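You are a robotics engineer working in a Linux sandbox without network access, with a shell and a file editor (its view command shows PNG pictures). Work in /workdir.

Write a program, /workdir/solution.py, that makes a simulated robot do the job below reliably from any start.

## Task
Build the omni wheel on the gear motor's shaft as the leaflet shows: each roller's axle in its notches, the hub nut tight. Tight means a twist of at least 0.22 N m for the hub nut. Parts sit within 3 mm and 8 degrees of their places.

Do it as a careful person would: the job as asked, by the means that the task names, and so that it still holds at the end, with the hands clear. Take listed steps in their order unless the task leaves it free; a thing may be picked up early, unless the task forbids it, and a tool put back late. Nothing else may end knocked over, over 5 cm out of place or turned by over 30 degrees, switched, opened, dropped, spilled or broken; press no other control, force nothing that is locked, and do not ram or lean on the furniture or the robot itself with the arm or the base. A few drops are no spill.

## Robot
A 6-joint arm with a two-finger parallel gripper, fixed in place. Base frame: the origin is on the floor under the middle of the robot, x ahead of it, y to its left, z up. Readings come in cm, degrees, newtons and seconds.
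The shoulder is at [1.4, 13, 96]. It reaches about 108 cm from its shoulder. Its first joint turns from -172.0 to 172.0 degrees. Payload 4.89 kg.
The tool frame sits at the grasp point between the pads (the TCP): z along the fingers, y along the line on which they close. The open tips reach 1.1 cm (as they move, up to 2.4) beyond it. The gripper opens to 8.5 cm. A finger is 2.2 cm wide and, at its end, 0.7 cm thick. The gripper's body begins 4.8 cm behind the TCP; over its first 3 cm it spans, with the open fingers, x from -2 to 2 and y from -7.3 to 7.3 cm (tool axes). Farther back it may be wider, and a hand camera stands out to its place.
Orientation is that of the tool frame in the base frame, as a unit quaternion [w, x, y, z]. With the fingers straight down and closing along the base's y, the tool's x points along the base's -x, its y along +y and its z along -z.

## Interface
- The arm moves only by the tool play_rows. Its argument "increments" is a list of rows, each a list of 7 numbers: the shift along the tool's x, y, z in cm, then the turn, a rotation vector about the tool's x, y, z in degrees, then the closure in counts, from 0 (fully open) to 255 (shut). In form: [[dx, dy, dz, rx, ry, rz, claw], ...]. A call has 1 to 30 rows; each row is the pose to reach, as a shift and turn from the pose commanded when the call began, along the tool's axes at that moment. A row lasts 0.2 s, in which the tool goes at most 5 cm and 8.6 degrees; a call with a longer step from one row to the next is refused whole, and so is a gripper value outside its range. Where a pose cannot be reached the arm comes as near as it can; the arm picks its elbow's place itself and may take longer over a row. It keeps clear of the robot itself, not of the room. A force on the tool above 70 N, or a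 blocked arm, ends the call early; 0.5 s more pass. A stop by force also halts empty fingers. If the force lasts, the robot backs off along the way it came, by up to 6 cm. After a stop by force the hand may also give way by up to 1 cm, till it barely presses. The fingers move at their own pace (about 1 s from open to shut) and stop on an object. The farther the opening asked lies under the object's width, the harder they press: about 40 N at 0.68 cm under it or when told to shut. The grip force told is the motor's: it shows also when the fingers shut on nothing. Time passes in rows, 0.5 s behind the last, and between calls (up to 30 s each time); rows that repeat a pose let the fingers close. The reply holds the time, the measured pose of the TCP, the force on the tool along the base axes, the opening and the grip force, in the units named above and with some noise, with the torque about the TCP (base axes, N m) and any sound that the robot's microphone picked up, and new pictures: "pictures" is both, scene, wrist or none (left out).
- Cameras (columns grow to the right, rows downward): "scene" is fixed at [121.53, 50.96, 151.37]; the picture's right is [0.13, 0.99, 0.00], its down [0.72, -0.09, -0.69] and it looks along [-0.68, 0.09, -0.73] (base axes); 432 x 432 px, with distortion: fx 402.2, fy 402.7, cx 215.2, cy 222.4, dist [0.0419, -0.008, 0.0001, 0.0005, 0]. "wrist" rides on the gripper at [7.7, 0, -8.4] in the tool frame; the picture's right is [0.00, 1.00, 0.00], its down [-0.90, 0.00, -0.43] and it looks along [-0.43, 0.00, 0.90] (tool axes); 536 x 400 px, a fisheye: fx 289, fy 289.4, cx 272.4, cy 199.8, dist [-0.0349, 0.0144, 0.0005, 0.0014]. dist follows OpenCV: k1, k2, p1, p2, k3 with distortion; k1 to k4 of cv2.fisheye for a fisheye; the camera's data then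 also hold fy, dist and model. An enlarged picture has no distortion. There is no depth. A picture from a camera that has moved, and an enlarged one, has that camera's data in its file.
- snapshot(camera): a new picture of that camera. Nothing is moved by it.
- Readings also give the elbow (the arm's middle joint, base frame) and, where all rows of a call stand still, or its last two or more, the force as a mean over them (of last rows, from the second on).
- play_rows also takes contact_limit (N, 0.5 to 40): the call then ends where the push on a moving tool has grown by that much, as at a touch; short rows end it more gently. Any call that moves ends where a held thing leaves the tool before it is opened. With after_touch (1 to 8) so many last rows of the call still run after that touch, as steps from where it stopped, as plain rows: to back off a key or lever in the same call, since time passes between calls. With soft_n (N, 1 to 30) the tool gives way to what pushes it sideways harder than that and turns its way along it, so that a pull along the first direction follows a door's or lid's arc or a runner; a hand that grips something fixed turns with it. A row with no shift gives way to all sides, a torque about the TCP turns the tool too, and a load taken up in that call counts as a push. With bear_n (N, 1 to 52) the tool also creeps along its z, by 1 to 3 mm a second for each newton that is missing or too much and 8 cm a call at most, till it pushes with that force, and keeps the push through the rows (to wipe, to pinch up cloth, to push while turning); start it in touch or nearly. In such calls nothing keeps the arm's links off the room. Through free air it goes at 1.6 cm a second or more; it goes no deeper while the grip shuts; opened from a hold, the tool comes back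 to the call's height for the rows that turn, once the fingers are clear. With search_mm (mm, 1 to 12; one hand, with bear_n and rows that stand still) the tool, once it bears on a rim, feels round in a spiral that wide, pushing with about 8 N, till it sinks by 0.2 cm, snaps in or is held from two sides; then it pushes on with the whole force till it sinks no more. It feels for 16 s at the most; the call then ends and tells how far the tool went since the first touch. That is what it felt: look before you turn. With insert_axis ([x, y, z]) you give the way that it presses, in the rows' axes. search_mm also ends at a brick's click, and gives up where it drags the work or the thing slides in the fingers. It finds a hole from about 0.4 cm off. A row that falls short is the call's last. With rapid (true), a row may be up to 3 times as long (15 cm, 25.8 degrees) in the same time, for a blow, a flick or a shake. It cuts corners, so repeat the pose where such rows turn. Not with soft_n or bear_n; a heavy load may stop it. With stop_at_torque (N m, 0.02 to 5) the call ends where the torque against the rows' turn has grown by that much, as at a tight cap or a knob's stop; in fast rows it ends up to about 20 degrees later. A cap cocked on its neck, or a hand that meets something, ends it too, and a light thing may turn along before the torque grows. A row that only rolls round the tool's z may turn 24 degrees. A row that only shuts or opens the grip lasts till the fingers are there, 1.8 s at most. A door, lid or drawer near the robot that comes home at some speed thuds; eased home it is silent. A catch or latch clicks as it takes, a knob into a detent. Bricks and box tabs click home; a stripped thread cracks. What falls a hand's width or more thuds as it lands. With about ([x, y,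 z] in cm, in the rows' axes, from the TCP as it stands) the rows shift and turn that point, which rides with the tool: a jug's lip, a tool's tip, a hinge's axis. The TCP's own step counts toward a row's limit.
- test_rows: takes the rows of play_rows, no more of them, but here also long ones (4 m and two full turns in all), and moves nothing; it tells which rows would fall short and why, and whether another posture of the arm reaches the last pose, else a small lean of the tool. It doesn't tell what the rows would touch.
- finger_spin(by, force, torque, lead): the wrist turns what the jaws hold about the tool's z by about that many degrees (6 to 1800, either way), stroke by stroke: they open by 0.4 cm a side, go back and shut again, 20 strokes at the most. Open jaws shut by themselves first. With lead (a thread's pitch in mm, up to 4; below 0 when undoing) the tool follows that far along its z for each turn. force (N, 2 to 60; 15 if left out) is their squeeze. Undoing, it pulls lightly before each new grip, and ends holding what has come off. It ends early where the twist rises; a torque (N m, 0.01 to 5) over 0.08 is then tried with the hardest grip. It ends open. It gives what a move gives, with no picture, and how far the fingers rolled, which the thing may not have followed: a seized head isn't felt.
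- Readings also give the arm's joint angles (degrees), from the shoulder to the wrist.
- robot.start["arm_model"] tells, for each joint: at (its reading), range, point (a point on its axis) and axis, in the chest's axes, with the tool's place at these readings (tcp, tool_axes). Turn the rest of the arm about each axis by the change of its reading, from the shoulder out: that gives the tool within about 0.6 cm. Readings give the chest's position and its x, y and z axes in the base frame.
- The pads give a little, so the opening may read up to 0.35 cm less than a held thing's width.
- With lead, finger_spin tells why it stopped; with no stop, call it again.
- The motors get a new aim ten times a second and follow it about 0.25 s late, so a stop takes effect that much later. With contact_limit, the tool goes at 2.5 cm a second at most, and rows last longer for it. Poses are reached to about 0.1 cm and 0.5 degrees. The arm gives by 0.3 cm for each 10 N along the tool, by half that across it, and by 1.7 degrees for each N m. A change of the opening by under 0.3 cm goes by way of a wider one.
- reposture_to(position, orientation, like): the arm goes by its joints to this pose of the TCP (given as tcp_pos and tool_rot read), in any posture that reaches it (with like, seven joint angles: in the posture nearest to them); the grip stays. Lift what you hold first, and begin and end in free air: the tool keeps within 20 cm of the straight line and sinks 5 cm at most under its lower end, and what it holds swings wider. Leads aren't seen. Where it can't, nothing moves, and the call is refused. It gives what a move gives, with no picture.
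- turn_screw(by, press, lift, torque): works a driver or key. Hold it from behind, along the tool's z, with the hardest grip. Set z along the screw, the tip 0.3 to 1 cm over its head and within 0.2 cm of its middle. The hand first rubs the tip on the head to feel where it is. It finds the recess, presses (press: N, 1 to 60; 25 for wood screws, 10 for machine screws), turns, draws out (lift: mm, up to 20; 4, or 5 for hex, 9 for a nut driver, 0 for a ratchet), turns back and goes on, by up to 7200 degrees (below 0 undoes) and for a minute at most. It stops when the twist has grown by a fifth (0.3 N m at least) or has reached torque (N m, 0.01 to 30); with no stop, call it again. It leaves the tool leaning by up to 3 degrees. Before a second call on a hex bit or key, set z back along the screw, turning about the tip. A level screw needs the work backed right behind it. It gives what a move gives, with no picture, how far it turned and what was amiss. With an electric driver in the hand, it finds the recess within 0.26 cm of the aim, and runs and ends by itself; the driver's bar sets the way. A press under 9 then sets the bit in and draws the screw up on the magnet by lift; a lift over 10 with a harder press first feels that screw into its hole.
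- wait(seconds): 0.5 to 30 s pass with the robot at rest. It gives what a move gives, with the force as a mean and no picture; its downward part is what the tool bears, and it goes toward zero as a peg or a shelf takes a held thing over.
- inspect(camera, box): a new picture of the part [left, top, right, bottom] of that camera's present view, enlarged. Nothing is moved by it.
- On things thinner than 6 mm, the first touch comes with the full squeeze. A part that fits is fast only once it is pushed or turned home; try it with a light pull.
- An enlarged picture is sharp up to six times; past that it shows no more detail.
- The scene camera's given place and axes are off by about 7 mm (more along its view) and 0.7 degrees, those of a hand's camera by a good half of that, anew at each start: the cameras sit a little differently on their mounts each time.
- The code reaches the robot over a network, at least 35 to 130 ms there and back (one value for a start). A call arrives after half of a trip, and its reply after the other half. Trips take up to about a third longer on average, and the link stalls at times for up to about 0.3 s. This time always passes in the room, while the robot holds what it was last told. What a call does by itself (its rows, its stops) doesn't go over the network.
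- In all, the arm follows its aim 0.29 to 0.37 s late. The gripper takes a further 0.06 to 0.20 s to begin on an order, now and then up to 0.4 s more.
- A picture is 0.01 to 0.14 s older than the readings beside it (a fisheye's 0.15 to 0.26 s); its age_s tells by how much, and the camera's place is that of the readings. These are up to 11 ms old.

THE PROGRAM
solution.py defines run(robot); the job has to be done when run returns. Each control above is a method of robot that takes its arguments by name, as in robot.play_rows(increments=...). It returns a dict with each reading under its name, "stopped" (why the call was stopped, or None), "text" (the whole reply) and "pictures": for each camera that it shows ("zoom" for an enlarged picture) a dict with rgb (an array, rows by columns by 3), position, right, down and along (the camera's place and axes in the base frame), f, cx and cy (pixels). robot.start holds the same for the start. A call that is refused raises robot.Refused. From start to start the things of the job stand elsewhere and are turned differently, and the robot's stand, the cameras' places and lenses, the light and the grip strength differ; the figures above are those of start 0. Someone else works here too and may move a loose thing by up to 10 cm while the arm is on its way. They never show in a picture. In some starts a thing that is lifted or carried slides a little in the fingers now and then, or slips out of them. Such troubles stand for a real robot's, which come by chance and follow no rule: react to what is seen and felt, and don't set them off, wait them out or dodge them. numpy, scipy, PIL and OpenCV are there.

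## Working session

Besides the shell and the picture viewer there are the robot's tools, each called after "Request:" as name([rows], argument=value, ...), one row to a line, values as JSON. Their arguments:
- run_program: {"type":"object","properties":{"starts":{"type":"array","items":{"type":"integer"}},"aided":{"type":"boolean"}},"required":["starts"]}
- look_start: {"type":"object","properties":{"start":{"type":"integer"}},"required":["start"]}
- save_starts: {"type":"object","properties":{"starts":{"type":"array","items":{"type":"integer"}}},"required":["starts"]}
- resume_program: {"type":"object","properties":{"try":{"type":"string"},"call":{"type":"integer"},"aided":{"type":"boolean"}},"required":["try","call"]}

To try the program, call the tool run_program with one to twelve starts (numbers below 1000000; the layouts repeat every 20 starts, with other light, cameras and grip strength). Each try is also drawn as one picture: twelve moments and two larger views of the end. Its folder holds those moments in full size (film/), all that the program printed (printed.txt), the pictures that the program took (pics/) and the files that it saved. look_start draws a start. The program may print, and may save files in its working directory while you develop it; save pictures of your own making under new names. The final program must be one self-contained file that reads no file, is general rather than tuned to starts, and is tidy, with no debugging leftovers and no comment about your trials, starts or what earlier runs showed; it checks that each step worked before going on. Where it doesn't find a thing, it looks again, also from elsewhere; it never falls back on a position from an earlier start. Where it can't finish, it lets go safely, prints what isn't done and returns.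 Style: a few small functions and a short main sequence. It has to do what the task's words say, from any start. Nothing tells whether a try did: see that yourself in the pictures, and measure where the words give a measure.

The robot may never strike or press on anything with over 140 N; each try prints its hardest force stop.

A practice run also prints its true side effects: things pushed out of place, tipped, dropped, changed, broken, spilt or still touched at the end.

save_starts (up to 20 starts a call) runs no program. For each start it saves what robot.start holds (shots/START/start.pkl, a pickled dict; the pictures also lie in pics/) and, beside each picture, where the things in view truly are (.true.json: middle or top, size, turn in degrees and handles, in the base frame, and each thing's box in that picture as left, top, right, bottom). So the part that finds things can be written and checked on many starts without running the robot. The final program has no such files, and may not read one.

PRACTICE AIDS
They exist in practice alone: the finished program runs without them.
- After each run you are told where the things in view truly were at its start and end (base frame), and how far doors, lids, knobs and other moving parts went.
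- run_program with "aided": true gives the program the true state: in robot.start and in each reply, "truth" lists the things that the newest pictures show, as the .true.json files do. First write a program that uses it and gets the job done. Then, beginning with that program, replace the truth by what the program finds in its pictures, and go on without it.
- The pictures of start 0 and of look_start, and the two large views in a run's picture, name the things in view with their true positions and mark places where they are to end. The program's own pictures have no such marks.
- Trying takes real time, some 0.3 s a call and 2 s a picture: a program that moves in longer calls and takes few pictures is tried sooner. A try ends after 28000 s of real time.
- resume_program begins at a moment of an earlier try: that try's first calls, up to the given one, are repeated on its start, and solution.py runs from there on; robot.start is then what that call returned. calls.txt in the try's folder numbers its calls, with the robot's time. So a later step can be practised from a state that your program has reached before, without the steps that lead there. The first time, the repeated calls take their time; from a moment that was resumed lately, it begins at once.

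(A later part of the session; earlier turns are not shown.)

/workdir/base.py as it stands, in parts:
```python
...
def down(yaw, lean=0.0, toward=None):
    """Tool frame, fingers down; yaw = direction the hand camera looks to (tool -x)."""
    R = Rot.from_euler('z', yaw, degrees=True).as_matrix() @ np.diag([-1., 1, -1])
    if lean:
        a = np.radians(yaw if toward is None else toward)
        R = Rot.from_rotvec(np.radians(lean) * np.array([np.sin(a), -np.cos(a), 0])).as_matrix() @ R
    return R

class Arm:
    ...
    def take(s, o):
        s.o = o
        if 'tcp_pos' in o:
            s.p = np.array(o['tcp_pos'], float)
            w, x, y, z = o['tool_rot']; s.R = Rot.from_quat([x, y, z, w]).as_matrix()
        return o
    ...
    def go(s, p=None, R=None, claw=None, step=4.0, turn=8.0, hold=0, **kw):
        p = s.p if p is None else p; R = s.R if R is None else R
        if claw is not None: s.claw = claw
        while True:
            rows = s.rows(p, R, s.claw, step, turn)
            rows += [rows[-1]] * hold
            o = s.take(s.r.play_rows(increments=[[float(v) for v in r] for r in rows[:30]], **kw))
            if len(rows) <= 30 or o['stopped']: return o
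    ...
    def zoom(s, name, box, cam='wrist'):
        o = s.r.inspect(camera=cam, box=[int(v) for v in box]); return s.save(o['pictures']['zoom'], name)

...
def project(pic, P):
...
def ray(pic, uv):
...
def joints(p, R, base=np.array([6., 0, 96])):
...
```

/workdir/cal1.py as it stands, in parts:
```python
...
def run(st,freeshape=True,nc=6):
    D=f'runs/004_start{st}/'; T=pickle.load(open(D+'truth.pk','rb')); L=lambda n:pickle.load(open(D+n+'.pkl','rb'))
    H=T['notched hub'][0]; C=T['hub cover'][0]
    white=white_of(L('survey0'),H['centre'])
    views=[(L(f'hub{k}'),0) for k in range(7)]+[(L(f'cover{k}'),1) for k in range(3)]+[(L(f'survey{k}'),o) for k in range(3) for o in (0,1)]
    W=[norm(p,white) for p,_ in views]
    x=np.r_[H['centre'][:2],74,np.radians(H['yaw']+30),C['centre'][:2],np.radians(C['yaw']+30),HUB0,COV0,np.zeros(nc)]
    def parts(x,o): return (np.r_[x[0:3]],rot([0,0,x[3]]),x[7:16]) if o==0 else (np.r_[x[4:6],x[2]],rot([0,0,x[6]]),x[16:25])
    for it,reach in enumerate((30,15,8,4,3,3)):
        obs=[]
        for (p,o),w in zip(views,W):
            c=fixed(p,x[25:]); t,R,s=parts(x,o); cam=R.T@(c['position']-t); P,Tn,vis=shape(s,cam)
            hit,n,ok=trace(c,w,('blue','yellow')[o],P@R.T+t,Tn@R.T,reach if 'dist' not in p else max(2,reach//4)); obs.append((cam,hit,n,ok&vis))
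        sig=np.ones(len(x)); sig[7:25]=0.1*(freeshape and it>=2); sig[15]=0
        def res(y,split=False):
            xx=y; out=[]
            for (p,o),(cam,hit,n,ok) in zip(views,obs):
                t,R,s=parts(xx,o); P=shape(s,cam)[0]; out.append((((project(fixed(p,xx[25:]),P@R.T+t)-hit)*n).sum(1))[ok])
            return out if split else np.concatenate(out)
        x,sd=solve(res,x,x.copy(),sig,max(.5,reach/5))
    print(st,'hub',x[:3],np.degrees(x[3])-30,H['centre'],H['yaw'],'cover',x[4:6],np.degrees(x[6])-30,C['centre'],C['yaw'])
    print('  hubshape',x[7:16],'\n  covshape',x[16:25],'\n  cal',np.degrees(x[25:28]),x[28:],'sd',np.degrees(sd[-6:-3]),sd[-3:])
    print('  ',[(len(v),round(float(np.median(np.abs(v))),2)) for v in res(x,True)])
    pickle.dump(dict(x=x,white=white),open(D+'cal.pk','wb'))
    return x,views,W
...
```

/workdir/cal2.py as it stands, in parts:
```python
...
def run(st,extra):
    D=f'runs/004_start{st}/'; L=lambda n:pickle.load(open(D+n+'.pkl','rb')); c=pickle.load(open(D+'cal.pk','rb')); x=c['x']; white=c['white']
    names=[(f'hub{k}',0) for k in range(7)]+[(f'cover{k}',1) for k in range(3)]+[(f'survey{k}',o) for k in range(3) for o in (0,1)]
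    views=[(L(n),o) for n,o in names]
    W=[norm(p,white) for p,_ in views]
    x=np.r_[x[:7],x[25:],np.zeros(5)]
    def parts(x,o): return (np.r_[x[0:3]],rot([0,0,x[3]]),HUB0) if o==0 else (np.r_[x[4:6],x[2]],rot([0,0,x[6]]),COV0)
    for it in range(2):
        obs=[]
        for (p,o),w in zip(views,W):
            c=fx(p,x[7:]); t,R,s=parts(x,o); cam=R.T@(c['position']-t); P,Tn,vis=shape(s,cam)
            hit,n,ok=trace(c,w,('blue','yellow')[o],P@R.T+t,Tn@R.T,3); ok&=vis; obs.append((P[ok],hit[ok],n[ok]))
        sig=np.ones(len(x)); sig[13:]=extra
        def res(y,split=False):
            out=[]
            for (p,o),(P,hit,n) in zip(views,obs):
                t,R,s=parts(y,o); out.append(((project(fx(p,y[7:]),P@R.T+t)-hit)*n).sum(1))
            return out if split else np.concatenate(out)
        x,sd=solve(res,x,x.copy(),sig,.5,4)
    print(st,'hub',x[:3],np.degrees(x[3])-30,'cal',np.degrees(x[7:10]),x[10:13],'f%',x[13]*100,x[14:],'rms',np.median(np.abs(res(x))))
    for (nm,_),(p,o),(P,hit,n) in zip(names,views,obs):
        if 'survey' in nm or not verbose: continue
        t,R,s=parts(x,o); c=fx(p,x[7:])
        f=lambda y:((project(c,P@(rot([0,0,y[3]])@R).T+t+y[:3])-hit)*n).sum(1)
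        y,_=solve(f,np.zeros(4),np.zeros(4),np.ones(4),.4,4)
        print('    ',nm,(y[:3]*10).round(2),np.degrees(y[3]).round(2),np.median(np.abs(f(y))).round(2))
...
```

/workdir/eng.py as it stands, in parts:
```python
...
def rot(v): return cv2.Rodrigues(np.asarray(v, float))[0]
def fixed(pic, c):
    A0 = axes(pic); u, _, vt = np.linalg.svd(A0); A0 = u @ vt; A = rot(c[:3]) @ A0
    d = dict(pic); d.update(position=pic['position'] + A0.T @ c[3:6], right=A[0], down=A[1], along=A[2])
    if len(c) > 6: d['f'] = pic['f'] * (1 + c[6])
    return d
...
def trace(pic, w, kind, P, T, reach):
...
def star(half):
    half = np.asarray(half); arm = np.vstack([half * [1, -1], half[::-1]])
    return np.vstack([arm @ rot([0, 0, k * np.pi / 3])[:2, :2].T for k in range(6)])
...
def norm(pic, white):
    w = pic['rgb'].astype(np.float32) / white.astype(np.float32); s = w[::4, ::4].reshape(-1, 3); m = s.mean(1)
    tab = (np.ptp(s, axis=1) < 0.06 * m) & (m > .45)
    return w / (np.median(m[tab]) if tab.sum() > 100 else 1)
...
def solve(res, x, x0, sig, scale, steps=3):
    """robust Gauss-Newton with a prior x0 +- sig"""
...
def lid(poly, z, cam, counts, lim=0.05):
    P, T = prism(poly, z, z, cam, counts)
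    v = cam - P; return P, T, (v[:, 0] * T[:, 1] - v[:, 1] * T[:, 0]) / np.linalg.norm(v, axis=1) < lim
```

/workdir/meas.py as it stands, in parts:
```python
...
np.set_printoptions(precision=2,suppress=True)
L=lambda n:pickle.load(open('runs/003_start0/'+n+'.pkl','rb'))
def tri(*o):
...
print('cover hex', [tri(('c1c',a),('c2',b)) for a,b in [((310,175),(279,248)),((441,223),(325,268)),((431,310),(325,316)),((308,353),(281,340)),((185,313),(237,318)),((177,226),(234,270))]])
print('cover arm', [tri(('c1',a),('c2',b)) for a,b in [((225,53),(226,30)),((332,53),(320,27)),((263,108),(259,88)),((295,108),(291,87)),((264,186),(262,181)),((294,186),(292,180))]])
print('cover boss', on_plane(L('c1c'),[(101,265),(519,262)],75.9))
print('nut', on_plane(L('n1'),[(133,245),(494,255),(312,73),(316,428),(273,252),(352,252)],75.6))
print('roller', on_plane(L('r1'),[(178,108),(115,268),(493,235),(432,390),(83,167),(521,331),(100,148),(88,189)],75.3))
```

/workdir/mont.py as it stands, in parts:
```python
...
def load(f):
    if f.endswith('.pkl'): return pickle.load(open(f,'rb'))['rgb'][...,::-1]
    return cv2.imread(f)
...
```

```bash
cd /workdir; head -22 runs/005_start6/printed.txt; head -20 runs/005_start13/printed.txt
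```

```text
arrive [-0.36  0.23  0.18] [-0.04  0.34 -0.05] [-0.6, -0.6, -0.1] 3.7
wait [-0.34  0.19  0.2 ] [ 0.09  0.24 -0.05] [-0.7, -0.1, -0.6] 4.8
wait [-0.34  0.19  0.2 ] [ 0.09  0.24 -0.05] [0.1, -0.8, 0.0] 6.4
corr [ 0.11 -0.07 -0.02] [-0.2  -0.25 -0.05] [0.0, -1.1, -0.7] 7.4
corr [-0.01  0.01 -0.01] [ 0.09  0.24 -0.05] [0.2, 0.3, 0.3] 8.4
corr [ 0.09 -0.07 -0.03] [-0.2  -0.25  0.41] [-0.1, -0.5, -0.6] 9.4
corr [ 0.09 -0.06 -0.01] [ 0.09  0.24 -0.05] [-1.0, 0.7, -0.6] 10.4
down [ 0.08 -0.07 -0.07] [ 0.15 -0.33 -0.05] [-0.7, 0.1, -0.5] 12.0
down [-0.03  0.08 -0.18] [-0.35  0.07 -0.05] [0.3, -0.2, -0.1] 13.6
down [-0.07 -0.08  0.03] [ 0.14 -0.21 -0.05] [-0.2, 0.0, -0.4] 15.0
down [0.03 0.11 0.07] [ 0.33  0.15 -0.05] [0.0, -0.1, 0.1] 16.6
x+.03 [0.1  0.06 0.06] [ 0.33  0.15 -0.05] [0.2, -0.7, -0.5] 17.6
x+.03 [0.07 0.06 0.06] [ 0.33  0.15 -0.05] [0.3, -0.6, -0.5] 18.5
x+.03 [0.04 0.06 0.06] [ 0.33  0.15 -0.05] [0.5, 1.0, -0.5] 19.5
x+.03 [0.01 0.06 0.06] [ 0.33  0.15 -0.05] [0.0, -0.2, -0.1] 20.5
x-.03 [0.04 0.06 0.06] [ 0.33  0.15 -0.05] [0.1, -0.5, -0.8] 21.5
x-.03 [0.07 0.06 0.06] [ 0.33  0.15 -0.05] [-0.2, -0.2, 0.0] 22.5
x-.03 [0.02 0.1  0.08] [ 0.33  0.15 -0.05] [-0.4, 0.3, 0.0] 23.5
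x-.03 [0.06 0.1  0.08] [ 0.33  0.15 -0.05] [0.5, 0.8, -0.4] 24.4
down open [0.04 0.12 0.09] [ 0.33  0.15 -0.05] [-0.4, -0.2, 0.1] 26.0
down open [0.06 0.02 0.07] [ 0.33  0.15 -0.05] [-0.1, -0.3, 0.5] 27.6
down open [0.   0.06 0.02] [ 0.33  0.15 -0.05] [-1.1, -0.1, -0.2] 29.2
arrive [ 0.05 -0.11 -0.04] [ 0.15  0.07 -0.15] [0.4, -0.3, -0.3] 2.9
wait [-0.04 -0.03 -0.08] [ 0.07 -0.15  0.  ] [-0.4, -0.9, -0.1] 3.9
wait [-0.04 -0.03 -0.08] [ 0.07 -0.15  0.  ] [0.1, -0.6, 0.4] 5.5
corr [0.06 0.06 0.  ] [ 0.07 -0.15  0.  ] [0.7, 0.3, -0.4] 6.3
corr [-0.04 -0.05  0.11] [-0.28  0.23  0.  ] [0.7, 0.8, -1.0] 7.2
corr [0.06 0.01 0.02] [ 0.07 -0.15  0.  ] [0.7, 0.0, -0.6] 8.0
corr [-0.03 -0.05  0.02] [ 0.07 -0.15  0.  ] [0.2, 0.6, 0.6] 8.9
down [-0.04 -0.06  0.02] [-0.02  0.62  0.  ] [0.1, 0.3, 0.5] 10.3
down [ 0.17  0.04 -0.06] [ 0.11 -0.04  0.  ] [-0.5, 0.0, -0.6] 11.8
down [-0.05 -0.06  0.05] [ 0.07 -0.15  0.  ] [0.0, 0.6, -0.9] 13.2
down [-0.07  0.07 -0.07] [ 0.07 -0.15  0.  ] [0.0, -0.4, 0.6] 14.7
x+.03 [-0.1   0.08 -0.06] [ 0.07 -0.15  0.  ] [0.8, 0.1, 0.0] 15.5
x+.03 [-0.05  0.14 -0.08] [ 0.07 -0.15  0.  ] [-0.1, 0.0, 0.0] 16.4
x+.03 [-0.08  0.13 -0.08] [ 0.07 -0.15  0.  ] [0.4, 0.4, -0.1] 17.2
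x+.03 [-0.11  0.13 -0.08] [ 0.07 -0.15  0.  ] [-0.5, -0.4, 0.4] 18.1
x-.03 [-0.08  0.13 -0.08] [ 0.07 -0.15  0.  ] [-0.4, 0.0, -0.4] 18.9
x-.03 [-0.06  0.14 -0.17] [ 0.07 -0.15  0.  ] [0.2, 0.4, 0.8] 19.8
x-.03 [-0.11  0.07 -0.18] [ 0.07 -0.15  0.  ] [0.6, 0.0, 0.1] 20.6
x-.03 [-0.08  0.07 -0.06] [ 0.07 -0.15  0.  ] [-0.2, -0.6, 0.1] 21.4
down open [-0.1   0.09 -0.12] [ 0.11 -0.04  0.  ] [-0.3, -0.3, 0.4] 22.9
```

```bash
cd /workdir; cat > e5.py <<'EOF'
np.set_printoptions(precision=3,suppress=True,linewidth=200)
def run(robot):
    a = Arm(robot)
    H = np.array([t for t in robot.start['truth'] if t['name']=='notched hub'][0]['centre'])
    az = joints(H, down(0))[0]
    p=H+[0,0,20]; R=down(az)
    a.go(p,R,hold=3); log=[]
    def step(d,w,tag,n=1):
        nonlocal p,R
        p=p+R@d; R=R@Rot.from_rotvec(np.radians(w)).as_matrix()
        o=a.take(robot.play_rows(increments=[[*d,*w,0]]*n)); log.append((tag,p.copy(),R.copy(),a.p.copy(),a.R.copy(),o['joint angles'],o['elbow']))
    for k in range(30): step(np.array([0,0,.04]),np.zeros(3),'z')
    for k in range(15): step(np.array([0,.04,0]),np.zeros(3),'y+')
    for k in range(15): step(np.array([0,-.04,0]),np.zeros(3),'y-')
    for k in range(15): step(np.zeros(3),np.array([0,0,.1]),'rz+')
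    for k in range(15): step(np.zeros(3),np.array([0,0,-.1]),'rz-')
    for k in range(6): step(np.zeros(3),np.zeros(3),'none')
    for k in range(10): step(np.array([0,0,.5*(-1)**k]),np.zeros(3),'updown',2)
    pickle.dump(log,open('log.pk','wb'))
EOF
cat base.py e5.py > solution.py
```

```text
(no output)
```

Request:
run_program(starts=[6], aided=true)

```text
start 6: the program ran to its end; ended at 110 s after 107 calls; force stops 0; side effects: none; picture: runs/006_start6/film.png
truly, at the start (base frame, cm): notched hub middle [69.1, 28.5, 75.5], turned 86.0 degrees; hub cover middle [97.2, 0.6, 74.9], turned -177.0 degrees; roller middle [52.0, 23.9, 75.3], turned -49.0 degrees; roller middle [76.6, 10.3, 75.9], turned -60.0 degrees; roller middle [52.1, 19.9, 75.3], turned -29.0 degrees; roller middle [61.1, 9.7, 76.2], turned -81.0 degrees; roller middle [79.4, 2.8, 75.5], turned 134.0 degrees; roller middle [88.9, -13.2, 75.3], turned -57.0 degrees; hub nut middle [91.5, 15.5, 74.8], turned 102.0 degrees
truly, at the end (base frame, cm): notched hub middle [69.1, 28.5, 75.5], turned 86.0 degrees; hub cover middle [97.2, 0.6, 74.9], turned -177.0 degrees; roller middle [52.0, 23.9, 75.3], turned -49.0 degrees; roller middle [76.6, 10.3, 75.9], turned -60.0 degrees; roller middle [52.1, 19.9, 75.3], turned -29.0 degrees; roller middle [61.1, 9.7, 76.2], turned -81.0 degrees; roller middle [79.4, 2.8, 75.5], turned 134.0 degrees; roller middle [88.9, -13.2, 75.3], turned -57.0 degrees; laser scanner middle [61.7, 41.2, 75.9], turned -45.0 degrees; thumb nut middle [54.7, 35.6, 74.8], turned -135.0 degrees; thumb nut middle [50.4, 31.3, 74.8], turned -135.0 degrees; thumb nut middle [46.2, 27.1, 74.8], turned -135.0 degrees; roller board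 middle [69.5, 5.1, 74.5], turned -45.0 degrees; stop cap middle [44.0, 37.7, 75.2], turned -45.0 degrees; leaflet middle [100.9, 37.2, 87.3], turned -43.0 degrees; top deck middle [49.9, 51.6, 76.7], turned -45.0 degrees
```

```bash
cd /workdir; cat > an5.py <<'EOF'
from base import *
import glob,sys
np.set_printoptions(precision=2,suppress=True,linewidth=200)
def ik(p,R):
    z = R[:, 2]; W = np.asarray(p, float) - 24.2 * z - [6,0,96]
    q1 = np.arctan2(W[1], W[0]) - np.arcsin(13.4 / np.hypot(W[0], W[1]))
    s = np.array([-np.sin(q1), np.cos(q1), 0]); e=np.array([np.cos(q1),np.sin(q1),0]); a5 = np.cross(z, s); a5 /= np.linalg.norm(a5)
    V = W - 10 * a5 - 13.4 * s; D = np.linalg.norm(V)
    q3=np.arccos((D*D - 42.5**2 - 39.2**2) / (2*42.5*39.2)); q2=np.arctan2(V@e,V[2])-np.arctan2(39.2*np.sin(q3),42.5+39.2*np.cos(q3))
    q4=q2+q3+np.arctan2(a5[2],a5@e); q5=np.arccos(z@s)
    return np.degrees([q1,q2,q3,q4,q5,np.arctan2(a5 @ R[:, 1], -a5 @ R[:, 0])])
if __name__=='__main__':
  log=pickle.load(open(sorted(glob.glob('runs/*/log.pk'))[-1],'rb'))
  q0=ik(*log[0][1:3])
  for i,(tag,p,R,ap,aR,j,el) in enumerate(log):
    if i%2==0 or i>88: print(tag,ik(p,R)-q0,ik(ap,aR)-q0,np.delete(j,2),(ap-p)*10)
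EOF
python3 an5.py
```

```text
z [0. 0. 0. 0. 0. 0.] [ 0.25 -0.27  0.27  0.1   0.13  0.3 ] [ 13.4  29.4  80.3 109.8  90.1   0.3] [-2.4  1.9  1.2]
z [0.   0.04 0.07 0.1  0.   0.  ] [ 0.11 -0.18  0.26  0.18  0.13  0.16] [ 13.2  29.5  80.3 109.9  90.1   0.2] [-1.3  0.5  1.1]
z [0.   0.07 0.13 0.21 0.   0.  ] [ 0.05 -0.06  0.22  0.26  0.13  0.1 ] [ 13.2  29.6  80.3 110.   90.1   0.1] [-0.5  0.   1. ]
z [0.   0.11 0.2  0.31 0.   0.  ] [0.05 0.03 0.4  0.53 0.13 0.1 ] [ 13.2  29.7  80.5 110.3  90.1   0.1] [-0.5 -0.1 -0.3]
z [0.   0.15 0.26 0.41 0.   0.  ] [0.05 0.02 0.42 0.54 0.13 0.1 ] [ 13.2  29.7  80.5 110.3  90.1   0.1] [-0.6 -0.1  0.5]
z [0.   0.19 0.33 0.51 0.   0.  ] [0.07 0.05 0.52 0.67 0.13 0.12] [ 13.2  29.8  80.6 110.4  90.1   0.1] [-0.8  0.1  0.3]
z [0.   0.23 0.39 0.62 0.   0.  ] [0.03 0.11 0.58 0.8  0.13 0.08] [ 13.2  29.8  80.6 110.5  90.1   0.1] [-0.5 -0.3  0.1]
z [0.   0.26 0.46 0.72 0.   0.  ] [0.12 0.25 0.54 0.89 0.13 0.17] [ 13.3  30.   80.6 110.6  90.1   0.2] [-0.3  0.8 -0.2]
z [0.   0.3  0.52 0.82 0.   0.  ] [0.08 0.35 0.5  0.95 0.13 0.13] [ 13.2  30.1  80.5 110.6  90.1   0.1] [ 0.4  0.5 -0.2]
z [0.   0.34 0.59 0.93 0.   0.  ] [0.   0.37 0.61 1.08 0.13 0.05] [ 13.1  30.1  80.7 110.8  90.1   0. ] [ 0.6 -0.4 -0.3]
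z [0.   0.38 0.65 1.03 0.   0.  ] [-0.03  0.32  0.8   1.22  0.13  0.02] [ 13.1  30.   80.9 110.9  90.1   0. ] [ 0.1 -0.9 -0.2]
z [0.   0.42 0.71 1.13 0.   0.  ] [0.01 0.3  0.98 1.38 0.13 0.06] [ 13.2  30.   81.  111.1  90.1   0.1] [-0.6 -0.6 -0.3]
z [0.   0.46 0.78 1.23 0.   0.  ] [0.07 0.53 0.77 1.28 0.11 0.12] [ 13.2  30.2  81.  111.2  90.1   0.1] [ 0.   0.4 -0.7]
z [0.   0.5  0.84 1.34 0.   0.  ] [0.08 0.57 0.85 1.41 0.11 0.13] [ 13.2  30.2  81.  111.3  90.1   0.1] [-0.1  0.5 -0.9]
z [0.   0.54 0.9  1.44 0.   0.  ] [0.09 0.52 0.96 1.59 0.13 0.14] [ 13.2  30.2  81.  111.3  90.1   0.1] [-0.1  0.5 -0.1]
y+ [0.03 0.57 0.92 1.48 0.   0.03] [0.08 0.54 1.08 1.72 0.13 0.13] [ 13.2  30.2  81.1 111.4  90.1   0.1] [-0.21  0.01 -0.6 ]
y+ [0.1  0.59 0.89 1.47 0.   0.1 ] [0.13 0.45 1.1  1.65 0.13 0.18] [ 13.3  30.2  81.1 111.3  90.1   0.2] [-0.63 -0.37  0.2 ]
y+ [0.17 0.61 0.85 1.46 0.   0.17] [0.13 0.45 1.1  1.65 0.13 0.18] [ 13.3  30.2  81.1 111.3  90.1   0.2] [-0.45 -1.15  0.2 ]
y+ [0.24 0.63 0.82 1.45 0.   0.24] [0.18 0.57 0.92 1.59 0.13 0.23] [ 13.3  30.3  81.  111.3  90.1   0.2] [ 0.34 -1.13  0.1 ]
y+ [0.3  0.65 0.79 1.44 0.   0.3 ] [0.3  0.59 0.88 1.57 0.13 0.35] [ 13.4  30.3  80.9 111.3  90.1   0.3] [ 0.12 -0.61  0.2 ]
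y+ [0.37 0.67 0.76 1.42 0.   0.37] [0.34 0.56 0.91 1.57 0.13 0.39] [ 13.5  30.2  81.  111.3  90.1   0.4] [-0.1  -0.98  0.3 ]
y+ [0.44 0.69 0.72 1.41 0.   0.44] [0.4  0.7  0.81 1.5  0.11 0.45] [ 13.5  30.4  81.  111.4  90.1   0.5] [ 0.08 -0.96 -0.7 ]
y+ [0.51 0.71 0.69 1.4  0.   0.51] [0.53 0.6  0.96 1.67 0.13 0.58] [ 13.7  30.3  81.1 111.4  90.1   0.6] [-0.64 -0.44 -0.5 ]
y- [0.44 0.69 0.72 1.41 0.   0.44] [0.48 0.66 0.87 1.63 0.13 0.53] [ 13.6  30.4  80.9 111.3  90.1   0.5] [-0.12 -0.06 -0.5 ]
y- [0.37 0.67 0.76 1.42 0.   0.37] [0.41 0.55 1.01 1.66 0.13 0.46] [ 13.5  30.2  81.1 111.4  90.1   0.5] [-0.7  -0.28 -0.3 ]
y- [0.3  0.65 0.79 1.44 0.   0.3 ] [0.37 0.61 0.93 1.65 0.13 0.42] [ 13.5  30.3  81.  111.4  90.1   0.4] [-0.28  0.19 -0.4 ]
y- [0.24 0.63 0.82 1.45 0.   0.24] [0.3  0.74 0.71 1.43 0.11 0.35] [ 13.5  30.4  80.9 111.3  90.1   0.4] [ 0.44  0.37 -0.4 ]
y- [0.17 0.61 0.85 1.46 0.   0.17] [0.19 0.71 0.78 1.47 0.11 0.24] [ 13.3  30.3  80.9 111.3  90.1   0.2] [ 0.55 -0.15 -0.6 ]
y- [0.1  0.59 0.89 1.47 0.   0.1 ] [0.19 0.66 0.88 1.64 0.13 0.24] [ 13.3  30.3  80.9 111.3  90.1   0.2] [ 0.37  0.63 -0.5 ]
y- [0.03 0.57 0.92 1.48 0.   0.03] [0.13 0.54 1.08 1.72 0.13 0.18] [ 13.3  30.2  81.1 111.4  90.1   0.2] [-0.41  0.51 -0.6 ]
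rz+ [0.   0.56 0.93 1.49 0.   0.1 ] [0.01 0.51 1.1  1.71 0.13 0.06] [ 13.1  30.2  81.2 111.4  90.1   0.1] [-0.1 -0.5 -0.4]
rz+ [0.   0.56 0.93 1.49 0.   0.3 ] [0.01 0.51 1.1  1.71 0.13 0.06] [ 13.1  30.2  81.2 111.4  90.1   0.1] [-0.1 -0.5 -0.4]
rz+ [0.   0.56 0.93 1.49 0.   0.5 ] [0.01 0.51 1.09 1.71 0.13 0.53] [ 13.1  30.2  81.2 111.4  90.1   0.6] [-0.1 -0.4 -0.4]
rz+ [0.   0.56 0.93 1.49 0.   0.7 ] [0.07 0.64 0.9  1.63 0.13 0.58] [ 13.2  30.3  81.  111.4  90.1   0.6] [ 0.6  0.4 -0.4]
rz+ [0.   0.56 0.93 1.49 0.   0.9 ] [0.06 0.66 0.84 1.49 0.11 1.03] [ 13.2  30.3  81.  111.3  90.1   1. ] [ 0.4  0.3 -0.5]
rz+ [0.   0.56 0.93 1.49 0.   1.1 ] [0.06 0.67 0.85 1.5  0.11 1.15] [ 13.2  30.3  81.  111.3  90.1   1.1] [ 0.4  0.3 -0.6]
rz+ [0.   0.56 0.93 1.49 0.   1.3 ] [0.01 0.54 1.   1.52 0.11 1.1 ] [ 13.1  30.2  81.1 111.4  90.1   1.1] [-0.2 -0.4 -0.3]
rz+ [0.   0.56 0.93 1.49 0.   1.5 ] [0.01 0.54 0.92 1.45 0.11 1.56] [ 13.2  30.2  81.1 111.3  90.1   1.6] [ 0.  -0.4  0.2]
rz- [0.   0.56 0.93 1.49 0.   1.3 ] [0.01 0.54 0.92 1.45 0.11 1.56] [ 13.2  30.2  81.1 111.3  90.1   1.6] [ 0.  -0.4  0.2]
rz- [0.   0.56 0.93 1.49 0.   1.1 ] [0.07 0.65 0.78 1.42 0.11 1.05] [ 13.2  30.3  80.9 111.2  90.1   1.1] [0.4 0.5 0. ]
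rz- [0.   0.56 0.93 1.49 0.   0.9 ] [-0.02  0.57  1.01  1.57  0.11  0.96] [ 13.1  30.2  81.2 111.4  90.1   1. ] [ 0.  -0.7 -0.7]
rz- [0.   0.56 0.93 1.49 0.   0.7 ] [0.07 0.47 1.1  1.55 0.11 0.59] [ 13.2  30.1  81.3 111.4  90.1   0.6] [-1.   0.1 -0.2]
rz- [0.   0.56 0.93 1.49 0.   0.5 ] [0.07 0.47 1.1  1.55 0.11 0.59] [ 13.2  30.1  81.3 111.4  90.1   0.6] [-1.   0.1 -0.2]
rz- [0.   0.56 0.93 1.49 0.   0.3 ] [0.01 0.56 0.98 1.52 0.11 0.53] [ 13.2  30.2  81.1 111.4  90.1   0.6] [-0.1 -0.4 -0.3]
rz- [0.   0.56 0.93 1.49 0.   0.1 ] [0.1  0.5  1.1  1.59 0.11 0.15] [ 13.2  30.1  81.3 111.4  90.1   0.1] [-1.1  0.5 -0.5]
rz- [ 0.    0.56  0.93  1.49  0.   -0.  ] [0.1  0.49 1.1  1.57 0.11 0.15] [ 13.2  30.1  81.3 111.4  90.1   0.1] [-1.1  0.5 -0.4]
none [ 0.    0.56  0.93  1.49  0.   -0.  ] [0.1  0.49 1.1  1.57 0.11 0.15] [ 13.2  30.1  81.3 111.4  90.1   0.1] [-1.1  0.5 -0.4]
none [ 0.    0.56  0.93  1.49  0.   -0.  ] [0.1  0.49 1.1  1.57 0.11 0.15] [ 13.2  30.1  81.3 111.4  90.1   0.1] [-1.1  0.5 -0.4]
none [ 0.    0.56  0.93  1.49  0.   -0.  ] [0.1  0.49 1.1  1.57 0.11 0.15] [ 13.2  30.1  81.3 111.4  90.1   0.1] [-1.1  0.5 -0.4]
none [ 0.    0.56  0.93  1.49  0.   -0.  ] [0.1  0.49 1.1  1.57 0.11 0.15] [ 13.2  30.1  81.3 111.4  90.1   0.1] [-1.1  0.5 -0.4]
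none [ 0.    0.56  0.93  1.49  0.   -0.  ] [0.1  0.49 1.1  1.57 0.11 0.15] [ 13.2  30.1  81.3 111.4  90.1   0.1] [-1.1  0.5 -0.4]
none [ 0.    0.56  0.93  1.49  0.   -0.  ] [0.1  0.49 1.1  1.57 0.11 0.15] [ 13.2  30.1  81.3 111.4  90.1   0.1] [-1.1  0.5 -0.4]
updown [ 0.    0.81  1.32  2.13  0.   -0.  ] [0.14 0.86 1.31 2.16 0.11 0.19] [ 13.3  30.5  81.5 112.   90.1   0.2] [-0.4  1.1 -0.5]
updown [ 0.    0.56  0.93  1.49  0.   -0.  ] [0.   0.65 0.85 1.49 0.11 0.05] [ 13.1  30.3  81.1 111.4  90.1   0. ] [ 0.6 -0.3 -0.5]
updown [ 0.    0.81  1.32  2.13  0.   -0.  ] [-0.    0.89  1.27  2.14  0.11  0.05] [ 13.2  30.5  81.4 112.   90.1   0.1] [ 0.5 -0.4 -0.5]
updown [ 0.    0.56  0.93  1.49  0.   -0.  ] [0.01 0.73 0.91 1.62 0.11 0.06] [ 13.2  30.3  81.1 111.5  90.1   0.1] [ 0.7 -0.2 -1.6]
updown [ 0.    0.81  1.32  2.13  0.   -0.  ] [0.05 0.87 1.33 2.19 0.11 0.1 ] [ 13.2  30.5  81.5 112.1  90.1   0.1] [ 0.   0.1 -0.7]
updown [ 0.    0.56  0.93  1.49  0.   -0.  ] [0.03 0.51 0.98 1.47 0.11 0.08] [ 13.2  30.2  81.1 111.3  90.1   0.1] [-0.4 -0.2  0.2]
updown [ 0.    0.81  1.32  2.13  0.   -0.  ] [0.04 0.8  1.32 2.1  0.11 0.09] [ 13.2  30.4  81.5 111.9  90.1   0.1] [-0.2  0.   0.1]
updown [ 0.    0.56  0.93  1.49  0.   -0.  ] [0.05 0.5  1.04 1.64 0.13 0.1 ] [ 13.2  30.2  81.1 111.3  90.1   0.1] [-0.2  0.   0.1]
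updown [ 0.    0.81  1.32  2.13  0.   -0.  ] [-0.01  0.85  1.26  2.09  0.11  0.04] [ 13.1  30.5  81.4 111.9  90.1   0. ] [ 0.4 -0.5  0. ]
updown [ 0.    0.56  0.93  1.49  0.   -0.  ] [-0.01  0.37  1.2   1.67  0.13  0.04] [ 13.1  30.1  81.3 111.4  90.1   0. ] [-0.8 -0.8  0.4]
```

```bash
cd /workdir; cat > an5b.py <<'EOF'
from base import *
import glob,sys
np.set_printoptions(precision=2,suppress=True,linewidth=200)
log=pickle.load(open(sorted(glob.glob('runs/*/log.pk'))[-1],'rb'))
R0=log[0][2]
for i,(tag,p,R,ap,aR,j,el) in enumerate(log):
    if i<48 or 60<i<75: print(tag,p,ap,(R0.T@(ap-p)*10).round(1),np.degrees(Rot.from_matrix(R0.T@aR).as_rotvec()))
EOF
python3 an5b.py
```

```text
z [69.1  28.5  95.46] [68.86 28.69 95.58] [ 1.9  2.4 -1.2] [ 0.13 -0.1   0.05]
z [69.1  28.5  95.42] [68.86 28.58 95.58] [ 2.2  1.3 -1.6] [ 0.13 -0.1   0.05]
z [69.1  28.5  95.38] [68.97 28.55 95.49] [ 1.2  0.8 -1.1] [ 0.13 -0.1   0.05]
z [69.1  28.5  95.34] [68.97 28.54 95.49] [ 1.2  0.7 -1.5] [ 0.13 -0.1   0.05]
z [69.1 28.5 95.3] [69.05 28.5  95.4 ] [ 0.5  0.1 -1. ] [ 0.13 -0.1   0.05]
z [69.1  28.5  95.26] [69.03 28.49 95.28] [ 0.7  0.1 -0.2] [ 0.13 -0.1   0.05]
z [69.1  28.5  95.22] [69.05 28.49 95.19] [0.5 0.  0.3] [ 0.13 -0.1   0.05]
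z [69.1  28.5  95.18] [69.04 28.49 95.19] [ 0.6  0.  -0.1] [ 0.13 -0.1   0.05]
z [69.1  28.5  95.14] [69.04 28.49 95.19] [ 0.6  0.  -0.5] [ 0.13 -0.1   0.05]
z [69.1 28.5 95.1] [69.02 28.5  95.08] [0.8 0.2 0.2] [ 0.13 -0.1   0.05]
z [69.1  28.5  95.06] [69.02 28.51 95.09] [ 0.8  0.3 -0.3] [ 0.13 -0.1   0.05]
z [69.1  28.5  95.02] [69.02 28.5  95.09] [ 0.8  0.2 -0.7] [ 0.13 -0.1   0.05]
z [69.1  28.5  94.98] [69.05 28.47 94.99] [ 0.6 -0.2 -0.1] [ 0.13 -0.1   0.05]
z [69.1  28.5  94.94] [69.04 28.47 94.99] [ 0.7 -0.2 -0.5] [ 0.13 -0.1   0.05]
z [69.1 28.5 94.9] [69.07 28.58 94.88] [0.1 0.8 0.2] [ 0.13 -0.1   0.05]
z [69.1  28.5  94.86] [69.06 28.58 94.89] [ 0.2  0.9 -0.3] [ 0.13 -0.1   0.05]
z [69.1  28.5  94.82] [69.14 28.55 94.8 ] [-0.5  0.4  0.2] [ 0.13 -0.1   0.05]
z [69.1  28.5  94.78] [69.18 28.43 94.82] [-0.6 -0.9 -0.4] [ 0.13 -0.1   0.05]
z [69.1  28.5  94.74] [69.16 28.46 94.71] [-0.5 -0.5  0.3] [ 0.13 -0.1   0.05]
z [69.1 28.5 94.7] [69.12 28.39 94.64] [ 0.1 -1.1  0.6] [ 0.13 -0.1   0.05]
z [69.1  28.5  94.66] [69.11 28.41 94.64] [ 0.1 -0.9  0.2] [ 0.13 -0.1   0.05]
z [69.1  28.5  94.62] [69.11 28.41 94.64] [ 0.1 -0.9 -0.2] [ 0.13 -0.1   0.05]
z [69.1  28.5  94.58] [69.04 28.44 94.55] [ 0.7 -0.4  0.3] [ 0.13 -0.1   0.05]
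z [69.1  28.5  94.54] [69.04 28.44 94.55] [ 0.7 -0.4 -0.1] [ 0.13 -0.1   0.05]
z [69.1 28.5 94.5] [69.1  28.54 94.43] [-0.1  0.4  0.7] [0.11 0.01 0.05]
z [69.1  28.5  94.46] [69.1  28.54 94.44] [-0.1  0.4  0.2] [ 0.13 -0.1   0.05]
z [69.1  28.5  94.42] [69.09 28.55 94.33] [-0.   0.5  0.9] [0.11 0.01 0.05]
z [69.1  28.5  94.38] [69.09 28.55 94.33] [-0.   0.5  0.5] [ 0.13 -0.1   0.05]
z [69.1  28.5  94.34] [69.09 28.55 94.33] [-0.   0.5  0.1] [ 0.13 -0.1   0.05]
z [69.1 28.5 94.3] [69.07 28.54 94.24] [0.2 0.5 0.6] [0.11 0.01 0.05]
y+ [69.09 28.54 94.3 ] [69.07 28.54 94.24] [0.2 0.1 0.6] [ 0.13 -0.1   0.05]
y+ [69.08 28.58 94.3 ] [68.99 28.59 94.34] [ 0.9  0.3 -0.4] [ 0.13 -0.1   0.05]
y+ [69.07 28.62 94.3 ] [69.01 28.58 94.32] [ 0.7 -0.2 -0.2] [ 0.13 -0.1   0.05]
y+ [69.06 28.66 94.3 ] [69.01 28.58 94.32] [ 0.7 -0.6 -0.2] [ 0.13 -0.1   0.05]
y+ [69.05 28.69 94.3 ] [69.01 28.58 94.32] [ 0.7 -1.  -0.2] [ 0.13 -0.1   0.05]
y+ [69.05 28.73 94.3 ] [69.07 28.66 94.31] [-0.1 -0.8 -0.1] [0.11 0.01 0.05]
y+ [69.04 28.77 94.3 ] [69.07 28.66 94.31] [-0.1 -1.2 -0.1] [ 0.13 -0.1   0.05]
y+ [69.03 28.81 94.3 ] [69.03 28.79 94.32] [ 0.  -0.2 -0.2] [0.11 0.01 0.05]
y+ [69.02 28.85 94.3 ] [69.03 28.79 94.32] [ 0.  -0.6 -0.2] [ 0.13 -0.1   0.05]
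y+ [69.01 28.89 94.3 ] [68.99 28.84 94.34] [ 0.3 -0.4 -0.4] [ 0.13 -0.1   0.05]
y+ [69.   28.93 94.3 ] [68.99 28.83 94.33] [ 0.3 -0.9 -0.3] [ 0.13 -0.1   0.05]
y+ [68.99 28.97 94.3 ] [68.99 28.83 94.34] [ 0.3 -1.3 -0.4] [ 0.13 -0.1   0.05]
y+ [68.98 29.01 94.3 ] [68.99 28.91 94.23] [ 0.1 -1.   0.7] [0.11 0.01 0.05]
y+ [68.97 29.05 94.3 ] [68.96 29.   94.24] [ 0.2 -0.4  0.6] [0.11 0.01 0.05]
y+ [68.96 29.08 94.3 ] [68.9  29.04 94.25] [ 0.7 -0.3  0.5] [ 0.13 -0.1   0.05]
y- [68.97 29.05 94.3 ] [68.97 29.   94.24] [ 0.1 -0.4  0.6] [0.11 0.01 0.05]
y- [68.98 29.01 94.3 ] [68.97 29.   94.25] [ 0.1 -0.   0.5] [ 0.13 -0.1   0.05]
y- [68.99 28.97 94.3 ] [68.97 29.   94.25] [0.1 0.4 0.5] [ 0.13 -0.1   0.05]
rz+ [69.1 28.5 94.3] [69.09 28.46 94.25] [ 0.2 -0.4  0.5] [ 0.13 -0.1   0.05]
rz+ [69.1 28.5 94.3] [69.09 28.45 94.26] [ 0.2 -0.5  0.4] [ 0.13 -0.1   0.05]
rz+ [69.1 28.5 94.3] [69.09 28.46 94.25] [ 0.2 -0.4  0.5] [ 0.13 -0.1   0.05]
rz+ [69.1 28.5 94.3] [69.09 28.46 94.26] [ 0.2 -0.4  0.4] [ 0.13 -0.1   0.52]
rz+ [69.1 28.5 94.3] [69.16 28.54 94.25] [-0.7  0.3  0.5] [0.11 0.01 0.52]
rz+ [69.1 28.5 94.3] [69.16 28.54 94.26] [-0.7  0.3  0.4] [ 0.13 -0.1   0.52]
rz+ [69.1 28.5 94.3] [69.08 28.46 94.25] [ 0.3 -0.3  0.5] [ 0.13 -0.1   0.52]
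rz+ [69.1 28.5 94.3] [69.14 28.53 94.25] [-0.5  0.2  0.5] [0.11 0.01 0.97]
rz+ [69.1 28.5 94.3] [69.14 28.53 94.24] [-0.5  0.2  0.6] [0.11 0.01 1.09]
rz+ [69.1 28.5 94.3] [69.14 28.53 94.24] [-0.5  0.2  0.6] [0.11 0.01 1.09]
rz+ [69.1 28.5 94.3] [69.14 28.53 94.24] [-0.5  0.2  0.6] [0.11 0.01 1.09]
rz+ [69.1 28.5 94.3] [69.08 28.46 94.27] [ 0.3 -0.3  0.3] [0.11 0.01 1.09]
rz+ [69.1 28.5 94.3] [69.1  28.46 94.36] [ 0.1 -0.4 -0.6] [ 0.13 -0.1   1.56]
rz+ [69.1 28.5 94.3] [69.1  28.46 94.32] [ 0.1 -0.4 -0.2] [0.11 0.01 1.56]
```

```bash
cd /workdir
cat > mod.py <<'EOF'
from eng import *
np.set_printoptions(precision=3,suppress=True,linewidth=200)
HUB0=np.array([2.876,.42, 5.332,.422, 6.993,1.364, 7.219,.595, 1.2])
COV0=np.array([2.872,.418, 5.487,.418, 6.935,1.252, 7.13,.58, .52])
def L(D,n):
    p=pickle.load(open(D+n+'.pkl','rb')); p['cx']-=.5; p['cy']-=.5; return p
def fit(views,kind,model,x,sig,reaches=(25,12,6,3,3),cal=None,ws=None):
    for reach in reaches:
        obs=[]
        for c,w in views:
            P,T,vis,key=model(x,c['position'],None); hit,n,ok=trace(c,w,kind,P,T,reach if 'dist' not in c else max(2,reach//4)); ok&=vis; obs.append((key,hit,n,ok))
        res=lambda y:np.concatenate([((project(c,model(y,c['position'],key)[0])-hit)*n).sum(1)[ok] for (c,w),(key,hit,n,ok) in zip(views,obs)])
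        x,sd=solve(res,x,x.copy(),np.array(sig,float),max(.5,reach/5))
    r=res(x); return x,sd,len(r),np.median(np.abs(r))
def plate(x,cam,key):
    R=rot([0,0,x[3]]); h=x[4]; P,T,v=lid(np.array([[h,-h],[h,h],[-h,h],[-h,-h]]),0,R.T@(cam-x[:3]),[30]); return P@R.T+x[:3],T@R.T,v,None
def ring(x,cam,key,lim=0.0):
    a=np.arange(96)*np.pi/48; n=np.c_[np.cos(a),np.sin(a),a*0]; P=x[:3]+x[3]*n; v=cam-P
    return P,np.c_[-n[:,1],n[:,0],a*0],(v*n).sum(1)/np.linalg.norm(v,axis=1)<lim,None
def roller(x,cam,key):
    R=rot([0,0,x[3]])@rot([0,-x[4],0]); r0,r1,h=x[5:8]; c=R.T@(cam-x[:3]); rho=np.hypot(c[1],c[2]); pc=np.arctan2(c[2],c[1])
    k=(r0-r1)/h**2
    if key is None:
        f=np.linspace(-.92,.92,24); s=f*h; r=r0-k*s*s; d=np.arccos(np.clip((r-2*k*s*(c[0]-s))/rho,-1,1))
        F=np.r_[f,f]; A=np.r_[pc+d,pc-d]; N=np.c_[2*k*F*h,np.cos(A),np.sin(A)]; T=np.cross(c-np.c_[F*h,np.tile(r,2)*np.cos(A),np.tile(r,2)*np.sin(A)],N); vis=np.ones(48,bool)
        for e in (-1,1):
            a=np.arange(36)*np.pi/18; p=np.c_[a*0+e*h,r1*np.cos(a),r1*np.sin(a)]; v=c-p; v/=np.linalg.norm(v,axis=1,keepdims=True)
            side=(v*np.c_[a*0+2*k*e*h,np.cos(a),np.sin(a)]).sum(1); end=v[:,0]*e
            F=np.r_[F,a*0+e]; A=np.r_[A,a]; vis=np.r_[vis,(side>.1)&(end<0)|(side<-.1)&(end>0.3)]; T=np.vstack([T,np.c_[a*0,-np.sin(a),np.cos(a)]*(e*np.sign(end))[:,None]])
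        key=(F,A,T/np.linalg.norm(T,axis=1,keepdims=True),vis)
    F,A,T,vis=key; r=r0-(r0-r1)*F*F
    return np.c_[F*h,r*np.cos(A),r*np.sin(A)]@R.T+x[:3],T@R.T,vis,key
if __name__=='__main__':
  for st in (0,11,6,13):
    D=f'runs/004_start{st}/'; c=pickle.load(open(D+'cal.pk','rb')); white=c['white']; T=pickle.load(open(D+'truth.pk','rb'))
    # calibration with half pixel convention
    x=np.r_[c['x'][:7],c['x'][25:]]
    names=[(f'hub{k}',0) for k in range(7)]+[(f'cover{k}',1) for k in range(3)]+[(f'survey{k}',o) for k in range(3) for o in (0,1)]
    views=[(L(D,n),o) for n,o in names]; obs=[]
    parts=lambda x,o:(x[0:3],rot([0,0,x[3]]),HUB0) if o==0 else (np.r_[x[4:6],x[2]],rot([0,0,x[6]]),COV0)
    for p,o in views:
        q=fixed(p,x[7:]); t,R,s=parts(x,o); P,Tn,vis=lid(star(s[:8].reshape(4,2)),s[8],R.T@(q['position']-t),[8,4,2,3,2,4,8,7])
        hit,n,ok=trace(q,norm(p,white),('blue','yellow')[o],P@R.T+t,Tn@R.T,3); ok&=vis; obs.append((P[ok],hit[ok],n[ok]))
    res=lambda y:np.concatenate([((project(fixed(p,y[7:]),P@parts(y,o)[1].T+parts(y,o)[0])-hit)*n).sum(1) for (p,o),(P,hit,n) in zip(views,obs)])
    x,sd=solve(res,x,x.copy(),np.ones(13),.5,5); cal=x[7:]; pickle.dump(cal,open(D+'cal6.pk','wb'))
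    print(st,'cal',np.degrees(cal[:3]),cal[3:],'z',x[2])
    V=lambda *ns:[(fixed(L(D,n),cal),norm(L(D,n),white)) for n in ns]
    M={0:[52.4,66.6,0],11:[53.1,61.4,0],6:[81.15,13.55,45],13:[59.4,-48.8,45]}[st]
    y,sd,n,r=fit(V('motor0','motor1','survey1'),'dark',plate,np.array([*M[:2],74.6,np.radians(M[2]),4.9]),[1,1,1,1,1],(30,20,12,6,3,3)); print('  plate',y,np.degrees(y[3]),n,r)
    N=T['hub nut'][0]['centre']
    y,sd,n,r=fit(V('nut0','nut1'),'dark',ring,np.array([*N[:2],75.6,1.8]),[1,1,.01,1]); print('  nut',y,N,n,r)
    for k,t in enumerate(T['roller'][:3]):
        y,sd,n,r=fit(V(f'roller{k}_0',f'roller{k}_1'),'red',roller,np.array([*t['centre'],np.radians(t['yaw']+90),0,1.3,.95,2.15]),[1,1,1,1,1,1,1,1],(30,25,20,12,6,3,3)); print('  roller',y[:3],np.degrees(y[3:5])-[90,0],y[5:],t['centre'],t['yaw'],t['tilt'],n,round(r,2))
  cal=pickle.load(open('runs/004_start0/cal6.pk','rb'))
  s=open('meas.py').read().replace("L=lambda n:pickle.load(open('runs/003_start0/'+n+'.pkl','rb'))","L0=L; L=lambda n:fixed(L0('runs/003_start0/',n),cal)").replace('from base import *','')
  exec('\n'.join(l for l in s.split('\n') if not l.startswith("print('cover arm") and not l.startswith("print('roller")))
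EOF
export OMP_NUM_THREADS=1; time python3 mod.py
```

```text
0 cal [ 0.244 -0.294  0.04 ] [-0.528  0.132  0.108] z 73.93942875666293
  plate [52.973 66.822 74.523  0.001  4.971] 0.02894877814832979 232 0.10495460557443324
  nut [72.083 47.113 75.576  1.742] [72.1, 47.1, 74.8] 98 1.7844501995383526
  roller [52.465 59.041 75.254] [-148.259   -0.133] [1.396 1.076 2.134] [52.5, 59.0, 75.3] -148.0 0 152 0.17
  roller [43.818 48.691 76.103] [-30.12    0.023] [1.39  1.083 2.106] [43.8, 48.7, 76.1] -30.0 0 126 0.19
  roller [27.186 52.396 75.311] [-21.187  -0.182] [1.39  1.081 2.116] [27.2, 52.4, 75.3] -21.0 0 126 0.12
11 cal [ 0.035 -0.319  0.366] [ 0.102 -0.034  0.967] z 73.92212653675851
  plate [53.036 61.923 74.371  0.002  4.993] 0.11615560986862718 187 0.27229113433042706
  nut [90.071 60.314 75.554  1.738] [90.1, 60.3, 74.8] 99 1.0220864126277145
  roller [24.997 45.914 75.241] [-74.357   0.037] [1.394 1.082 2.125] [25.0, 45.9, 75.3] -74.0 0 125 0.15
  roller [40.033 47.547 76.03 ] [ 0.047 -0.198] [1.39  1.084 2.116] [40.0, 47.5, 76.1] 0.0 0 126 0.15
  roller [47.463 62.135 75.747] [-93.976  23.066] [1.392 1.098 2.102] [47.4, 62.1, 75.8] -93.0 22 135 0.17
6 cal [ 0.07  -0.141  0.283] [-0.323 -0.274 -0.118] z 73.92365474011311
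  plate [81.263 13.398 74.29   0.787  5.016] 45.10355377455662 222 0.14329854061389918
  nut [91.516 15.431 75.577  1.735] [91.5, 15.5, 74.8] 78 1.6644327440900928
  roller [52.014 23.869 75.241] [-49.17   -0.006] [1.394 1.086 2.104] [52.0, 23.9, 75.3] -49.0 0 112 0.1
  roller [76.642 10.264 75.841] [-63.764  24.98 ] [1.395 1.074 2.142] [76.6, 10.3, 75.9] -60.0 26 127 0.15
  roller [52.086 19.931 75.262] [-29.261  -0.473] [1.393 1.084 2.114] [52.1, 19.9, 75.3] -29.0 180 123 0.15
13 cal [ 0.308 -0.298 -0.155] [-0.162 -0.148  0.263] z 73.95060811017599
  plate [ 59.271 -49.377  74.478   0.785   4.98 ] 44.94930211677871 170 0.10351985344018308
  nut [ 32.108 -69.155  75.543   1.739] [32.1, -69.1, 74.8] 76 1.8420188076550512
  roller [ 54.239 -47.87   75.89 ] [93.373  0.275] [1.397 1.091 2.108] [54.2, -47.9, 75.9] 93.0 0 129 0.18
  roller [ 55.733 -24.61   75.26 ] [-17.229   3.043] [1.394 1.052 2.119] [55.7, -24.6, 75.3] -18.0 0 135 0.65
  roller [ 51.531 -26.811  75.303] [-90.435  -0.137] [1.393 1.083 2.11 ] [51.5, -26.8, 75.3] -90.0 150 119 0.16
tip (array([52.97, 66.78, 86.05]), array([3.38, 2.8 , 7.46, 8.57]))
hex top corner -y (array([52.74, 67.06, 83.93]), array([21.62, 32.71, 36.74]))
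hex top corner 2 (array([52.42, 67.4 , 83.85]), array([7.23, 9.15]))
hex top corner 3 (array([53.26, 66.74, 83.96]), array([33.56, 20.69, 38.23]))
hex bottom corner -y (array([52.69, 67.01, 81.  ]), array([21.62, 32.58, 35.13]))
screws [array([57.07, 62.73, 74.7 ]), array([48.84, 62.68, 74.7 ]), array([57.12, 70.97, 74.7 ]), array([48.84, 70.98, 74.7 ])] [array([57.8 , 61.88, 74.6 ]), array([48.04, 61.86, 74.6 ])]
boss top [(array([36.76, 69.65, 76.94]), array([1.22, 1.34])), (array([35.59, 70.55, 76.94]), array([1.57, 1.66])), (array([35.77, 72.02, 76.95]), array([2.04, 2.02])), (array([37.14, 72.58, 76.96]), array([0.81, 0.78])), (array([38.33, 71.66, 76.96]), array([0.09, 0.09])), (array([38.14, 70.21, 76.95]), array([1.  , 1.07]))]
bore top [(array([36.87, 70.4 , 76.95]), array([0.16, 0.17])), (array([36.29, 70.84, 76.96]), array([0.21, 0.22])), (array([37.55, 70.68, 76.95]), array([2.11, 2.21]))]
arm [(array([37.39, 64.02, 75.15]), array([0.77, 0.82])), (array([36.61, 64.14, 75.16]), array([2.17, 2.28])), (array([36.37, 64.73, 75.11]), array([1.68, 1.71])), (array([36.98, 64.99, 75.13]), array([0.75, 0.75])), (array([36.67, 65.75, 75.13]), array([0.99, 0.96])), (array([35.87, 65.8 , 75.26]), array([0.8 , 0.77])), (array([35.49, 64.3 , 75.16]), array([0.44, 0.46])), (array([35.84, 64.8 , 75.13]), array([0.21, 0.21])), (array([36.63, 63.9 , 75.12]), array([2.25, 2.41]))]
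arm bottom [37.4  63.99 74.  ] [36.57 63.87 74.  ]
cover hex [(array([71.68, 73.66, 75.78]), array([1.31, 0.45])), (array([71.12, 74.98, 75.96]), array([1.58, 0.55])), (array([72.23, 76.17, 75.84]), array([0.27, 0.1 ])), (array([73.74, 75.83, 75.81]), array([0.74, 0.27])), (array([74.15, 74.33, 75.83]), array([0.52, 0.19])), (array([73.04, 73.15, 75.94]), array([0.29, 0.1 ]))]
cover boss [[74.1  73.06 75.9 ]
 [70.99 76.11 75.9 ]]
nut [[72.88 45.54 75.6 ]
 [71.23 48.7  75.6 ]
 [70.53 46.26 75.6 ]
 [73.61 48.01 75.6 ]
 [72.27 46.78 75.6 ]
 [71.89 47.46 75.6 ]]
real	0m4.171s
user	0m3.490s
sys	0m0.446s
```

```bash
cd /workdir
cat > e6.py <<'EOF'
def run(robot):
    a = Arm(robot); sc = robot.start['pictures']['scene']
    al = np.array(sc['along']); cp = np.array(sc['position'])
    P = np.array([66., 5, 128]) ; v = P - cp; az = np.degrees(np.arctan2(v[1], v[0])); print(v, az, project(sc, P))
    P = cp + ray(sc, [150, 110]) * 62; P[2] -= 6; print(P)
    v = P - cp; az = np.degrees(np.arctan2(v[1], v[0]))
    for k, (dy, claw) in enumerate(((-90, 0), (-180, 150), (-180, 0))):
        a.go(P, down(az + dy), claw=claw, hold=6); print(a.p, a.o['width'])
        uv = project(sc, a.p + [0, 0, 6]); h = 80
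        a.zoom('g%d' % k, [uv[0] - h, max(0,uv[1] - h), uv[0] + h, uv[1] + h], 'scene')
EOF
cat base.py e6.py > solution.py
```

```text
(no output)
```

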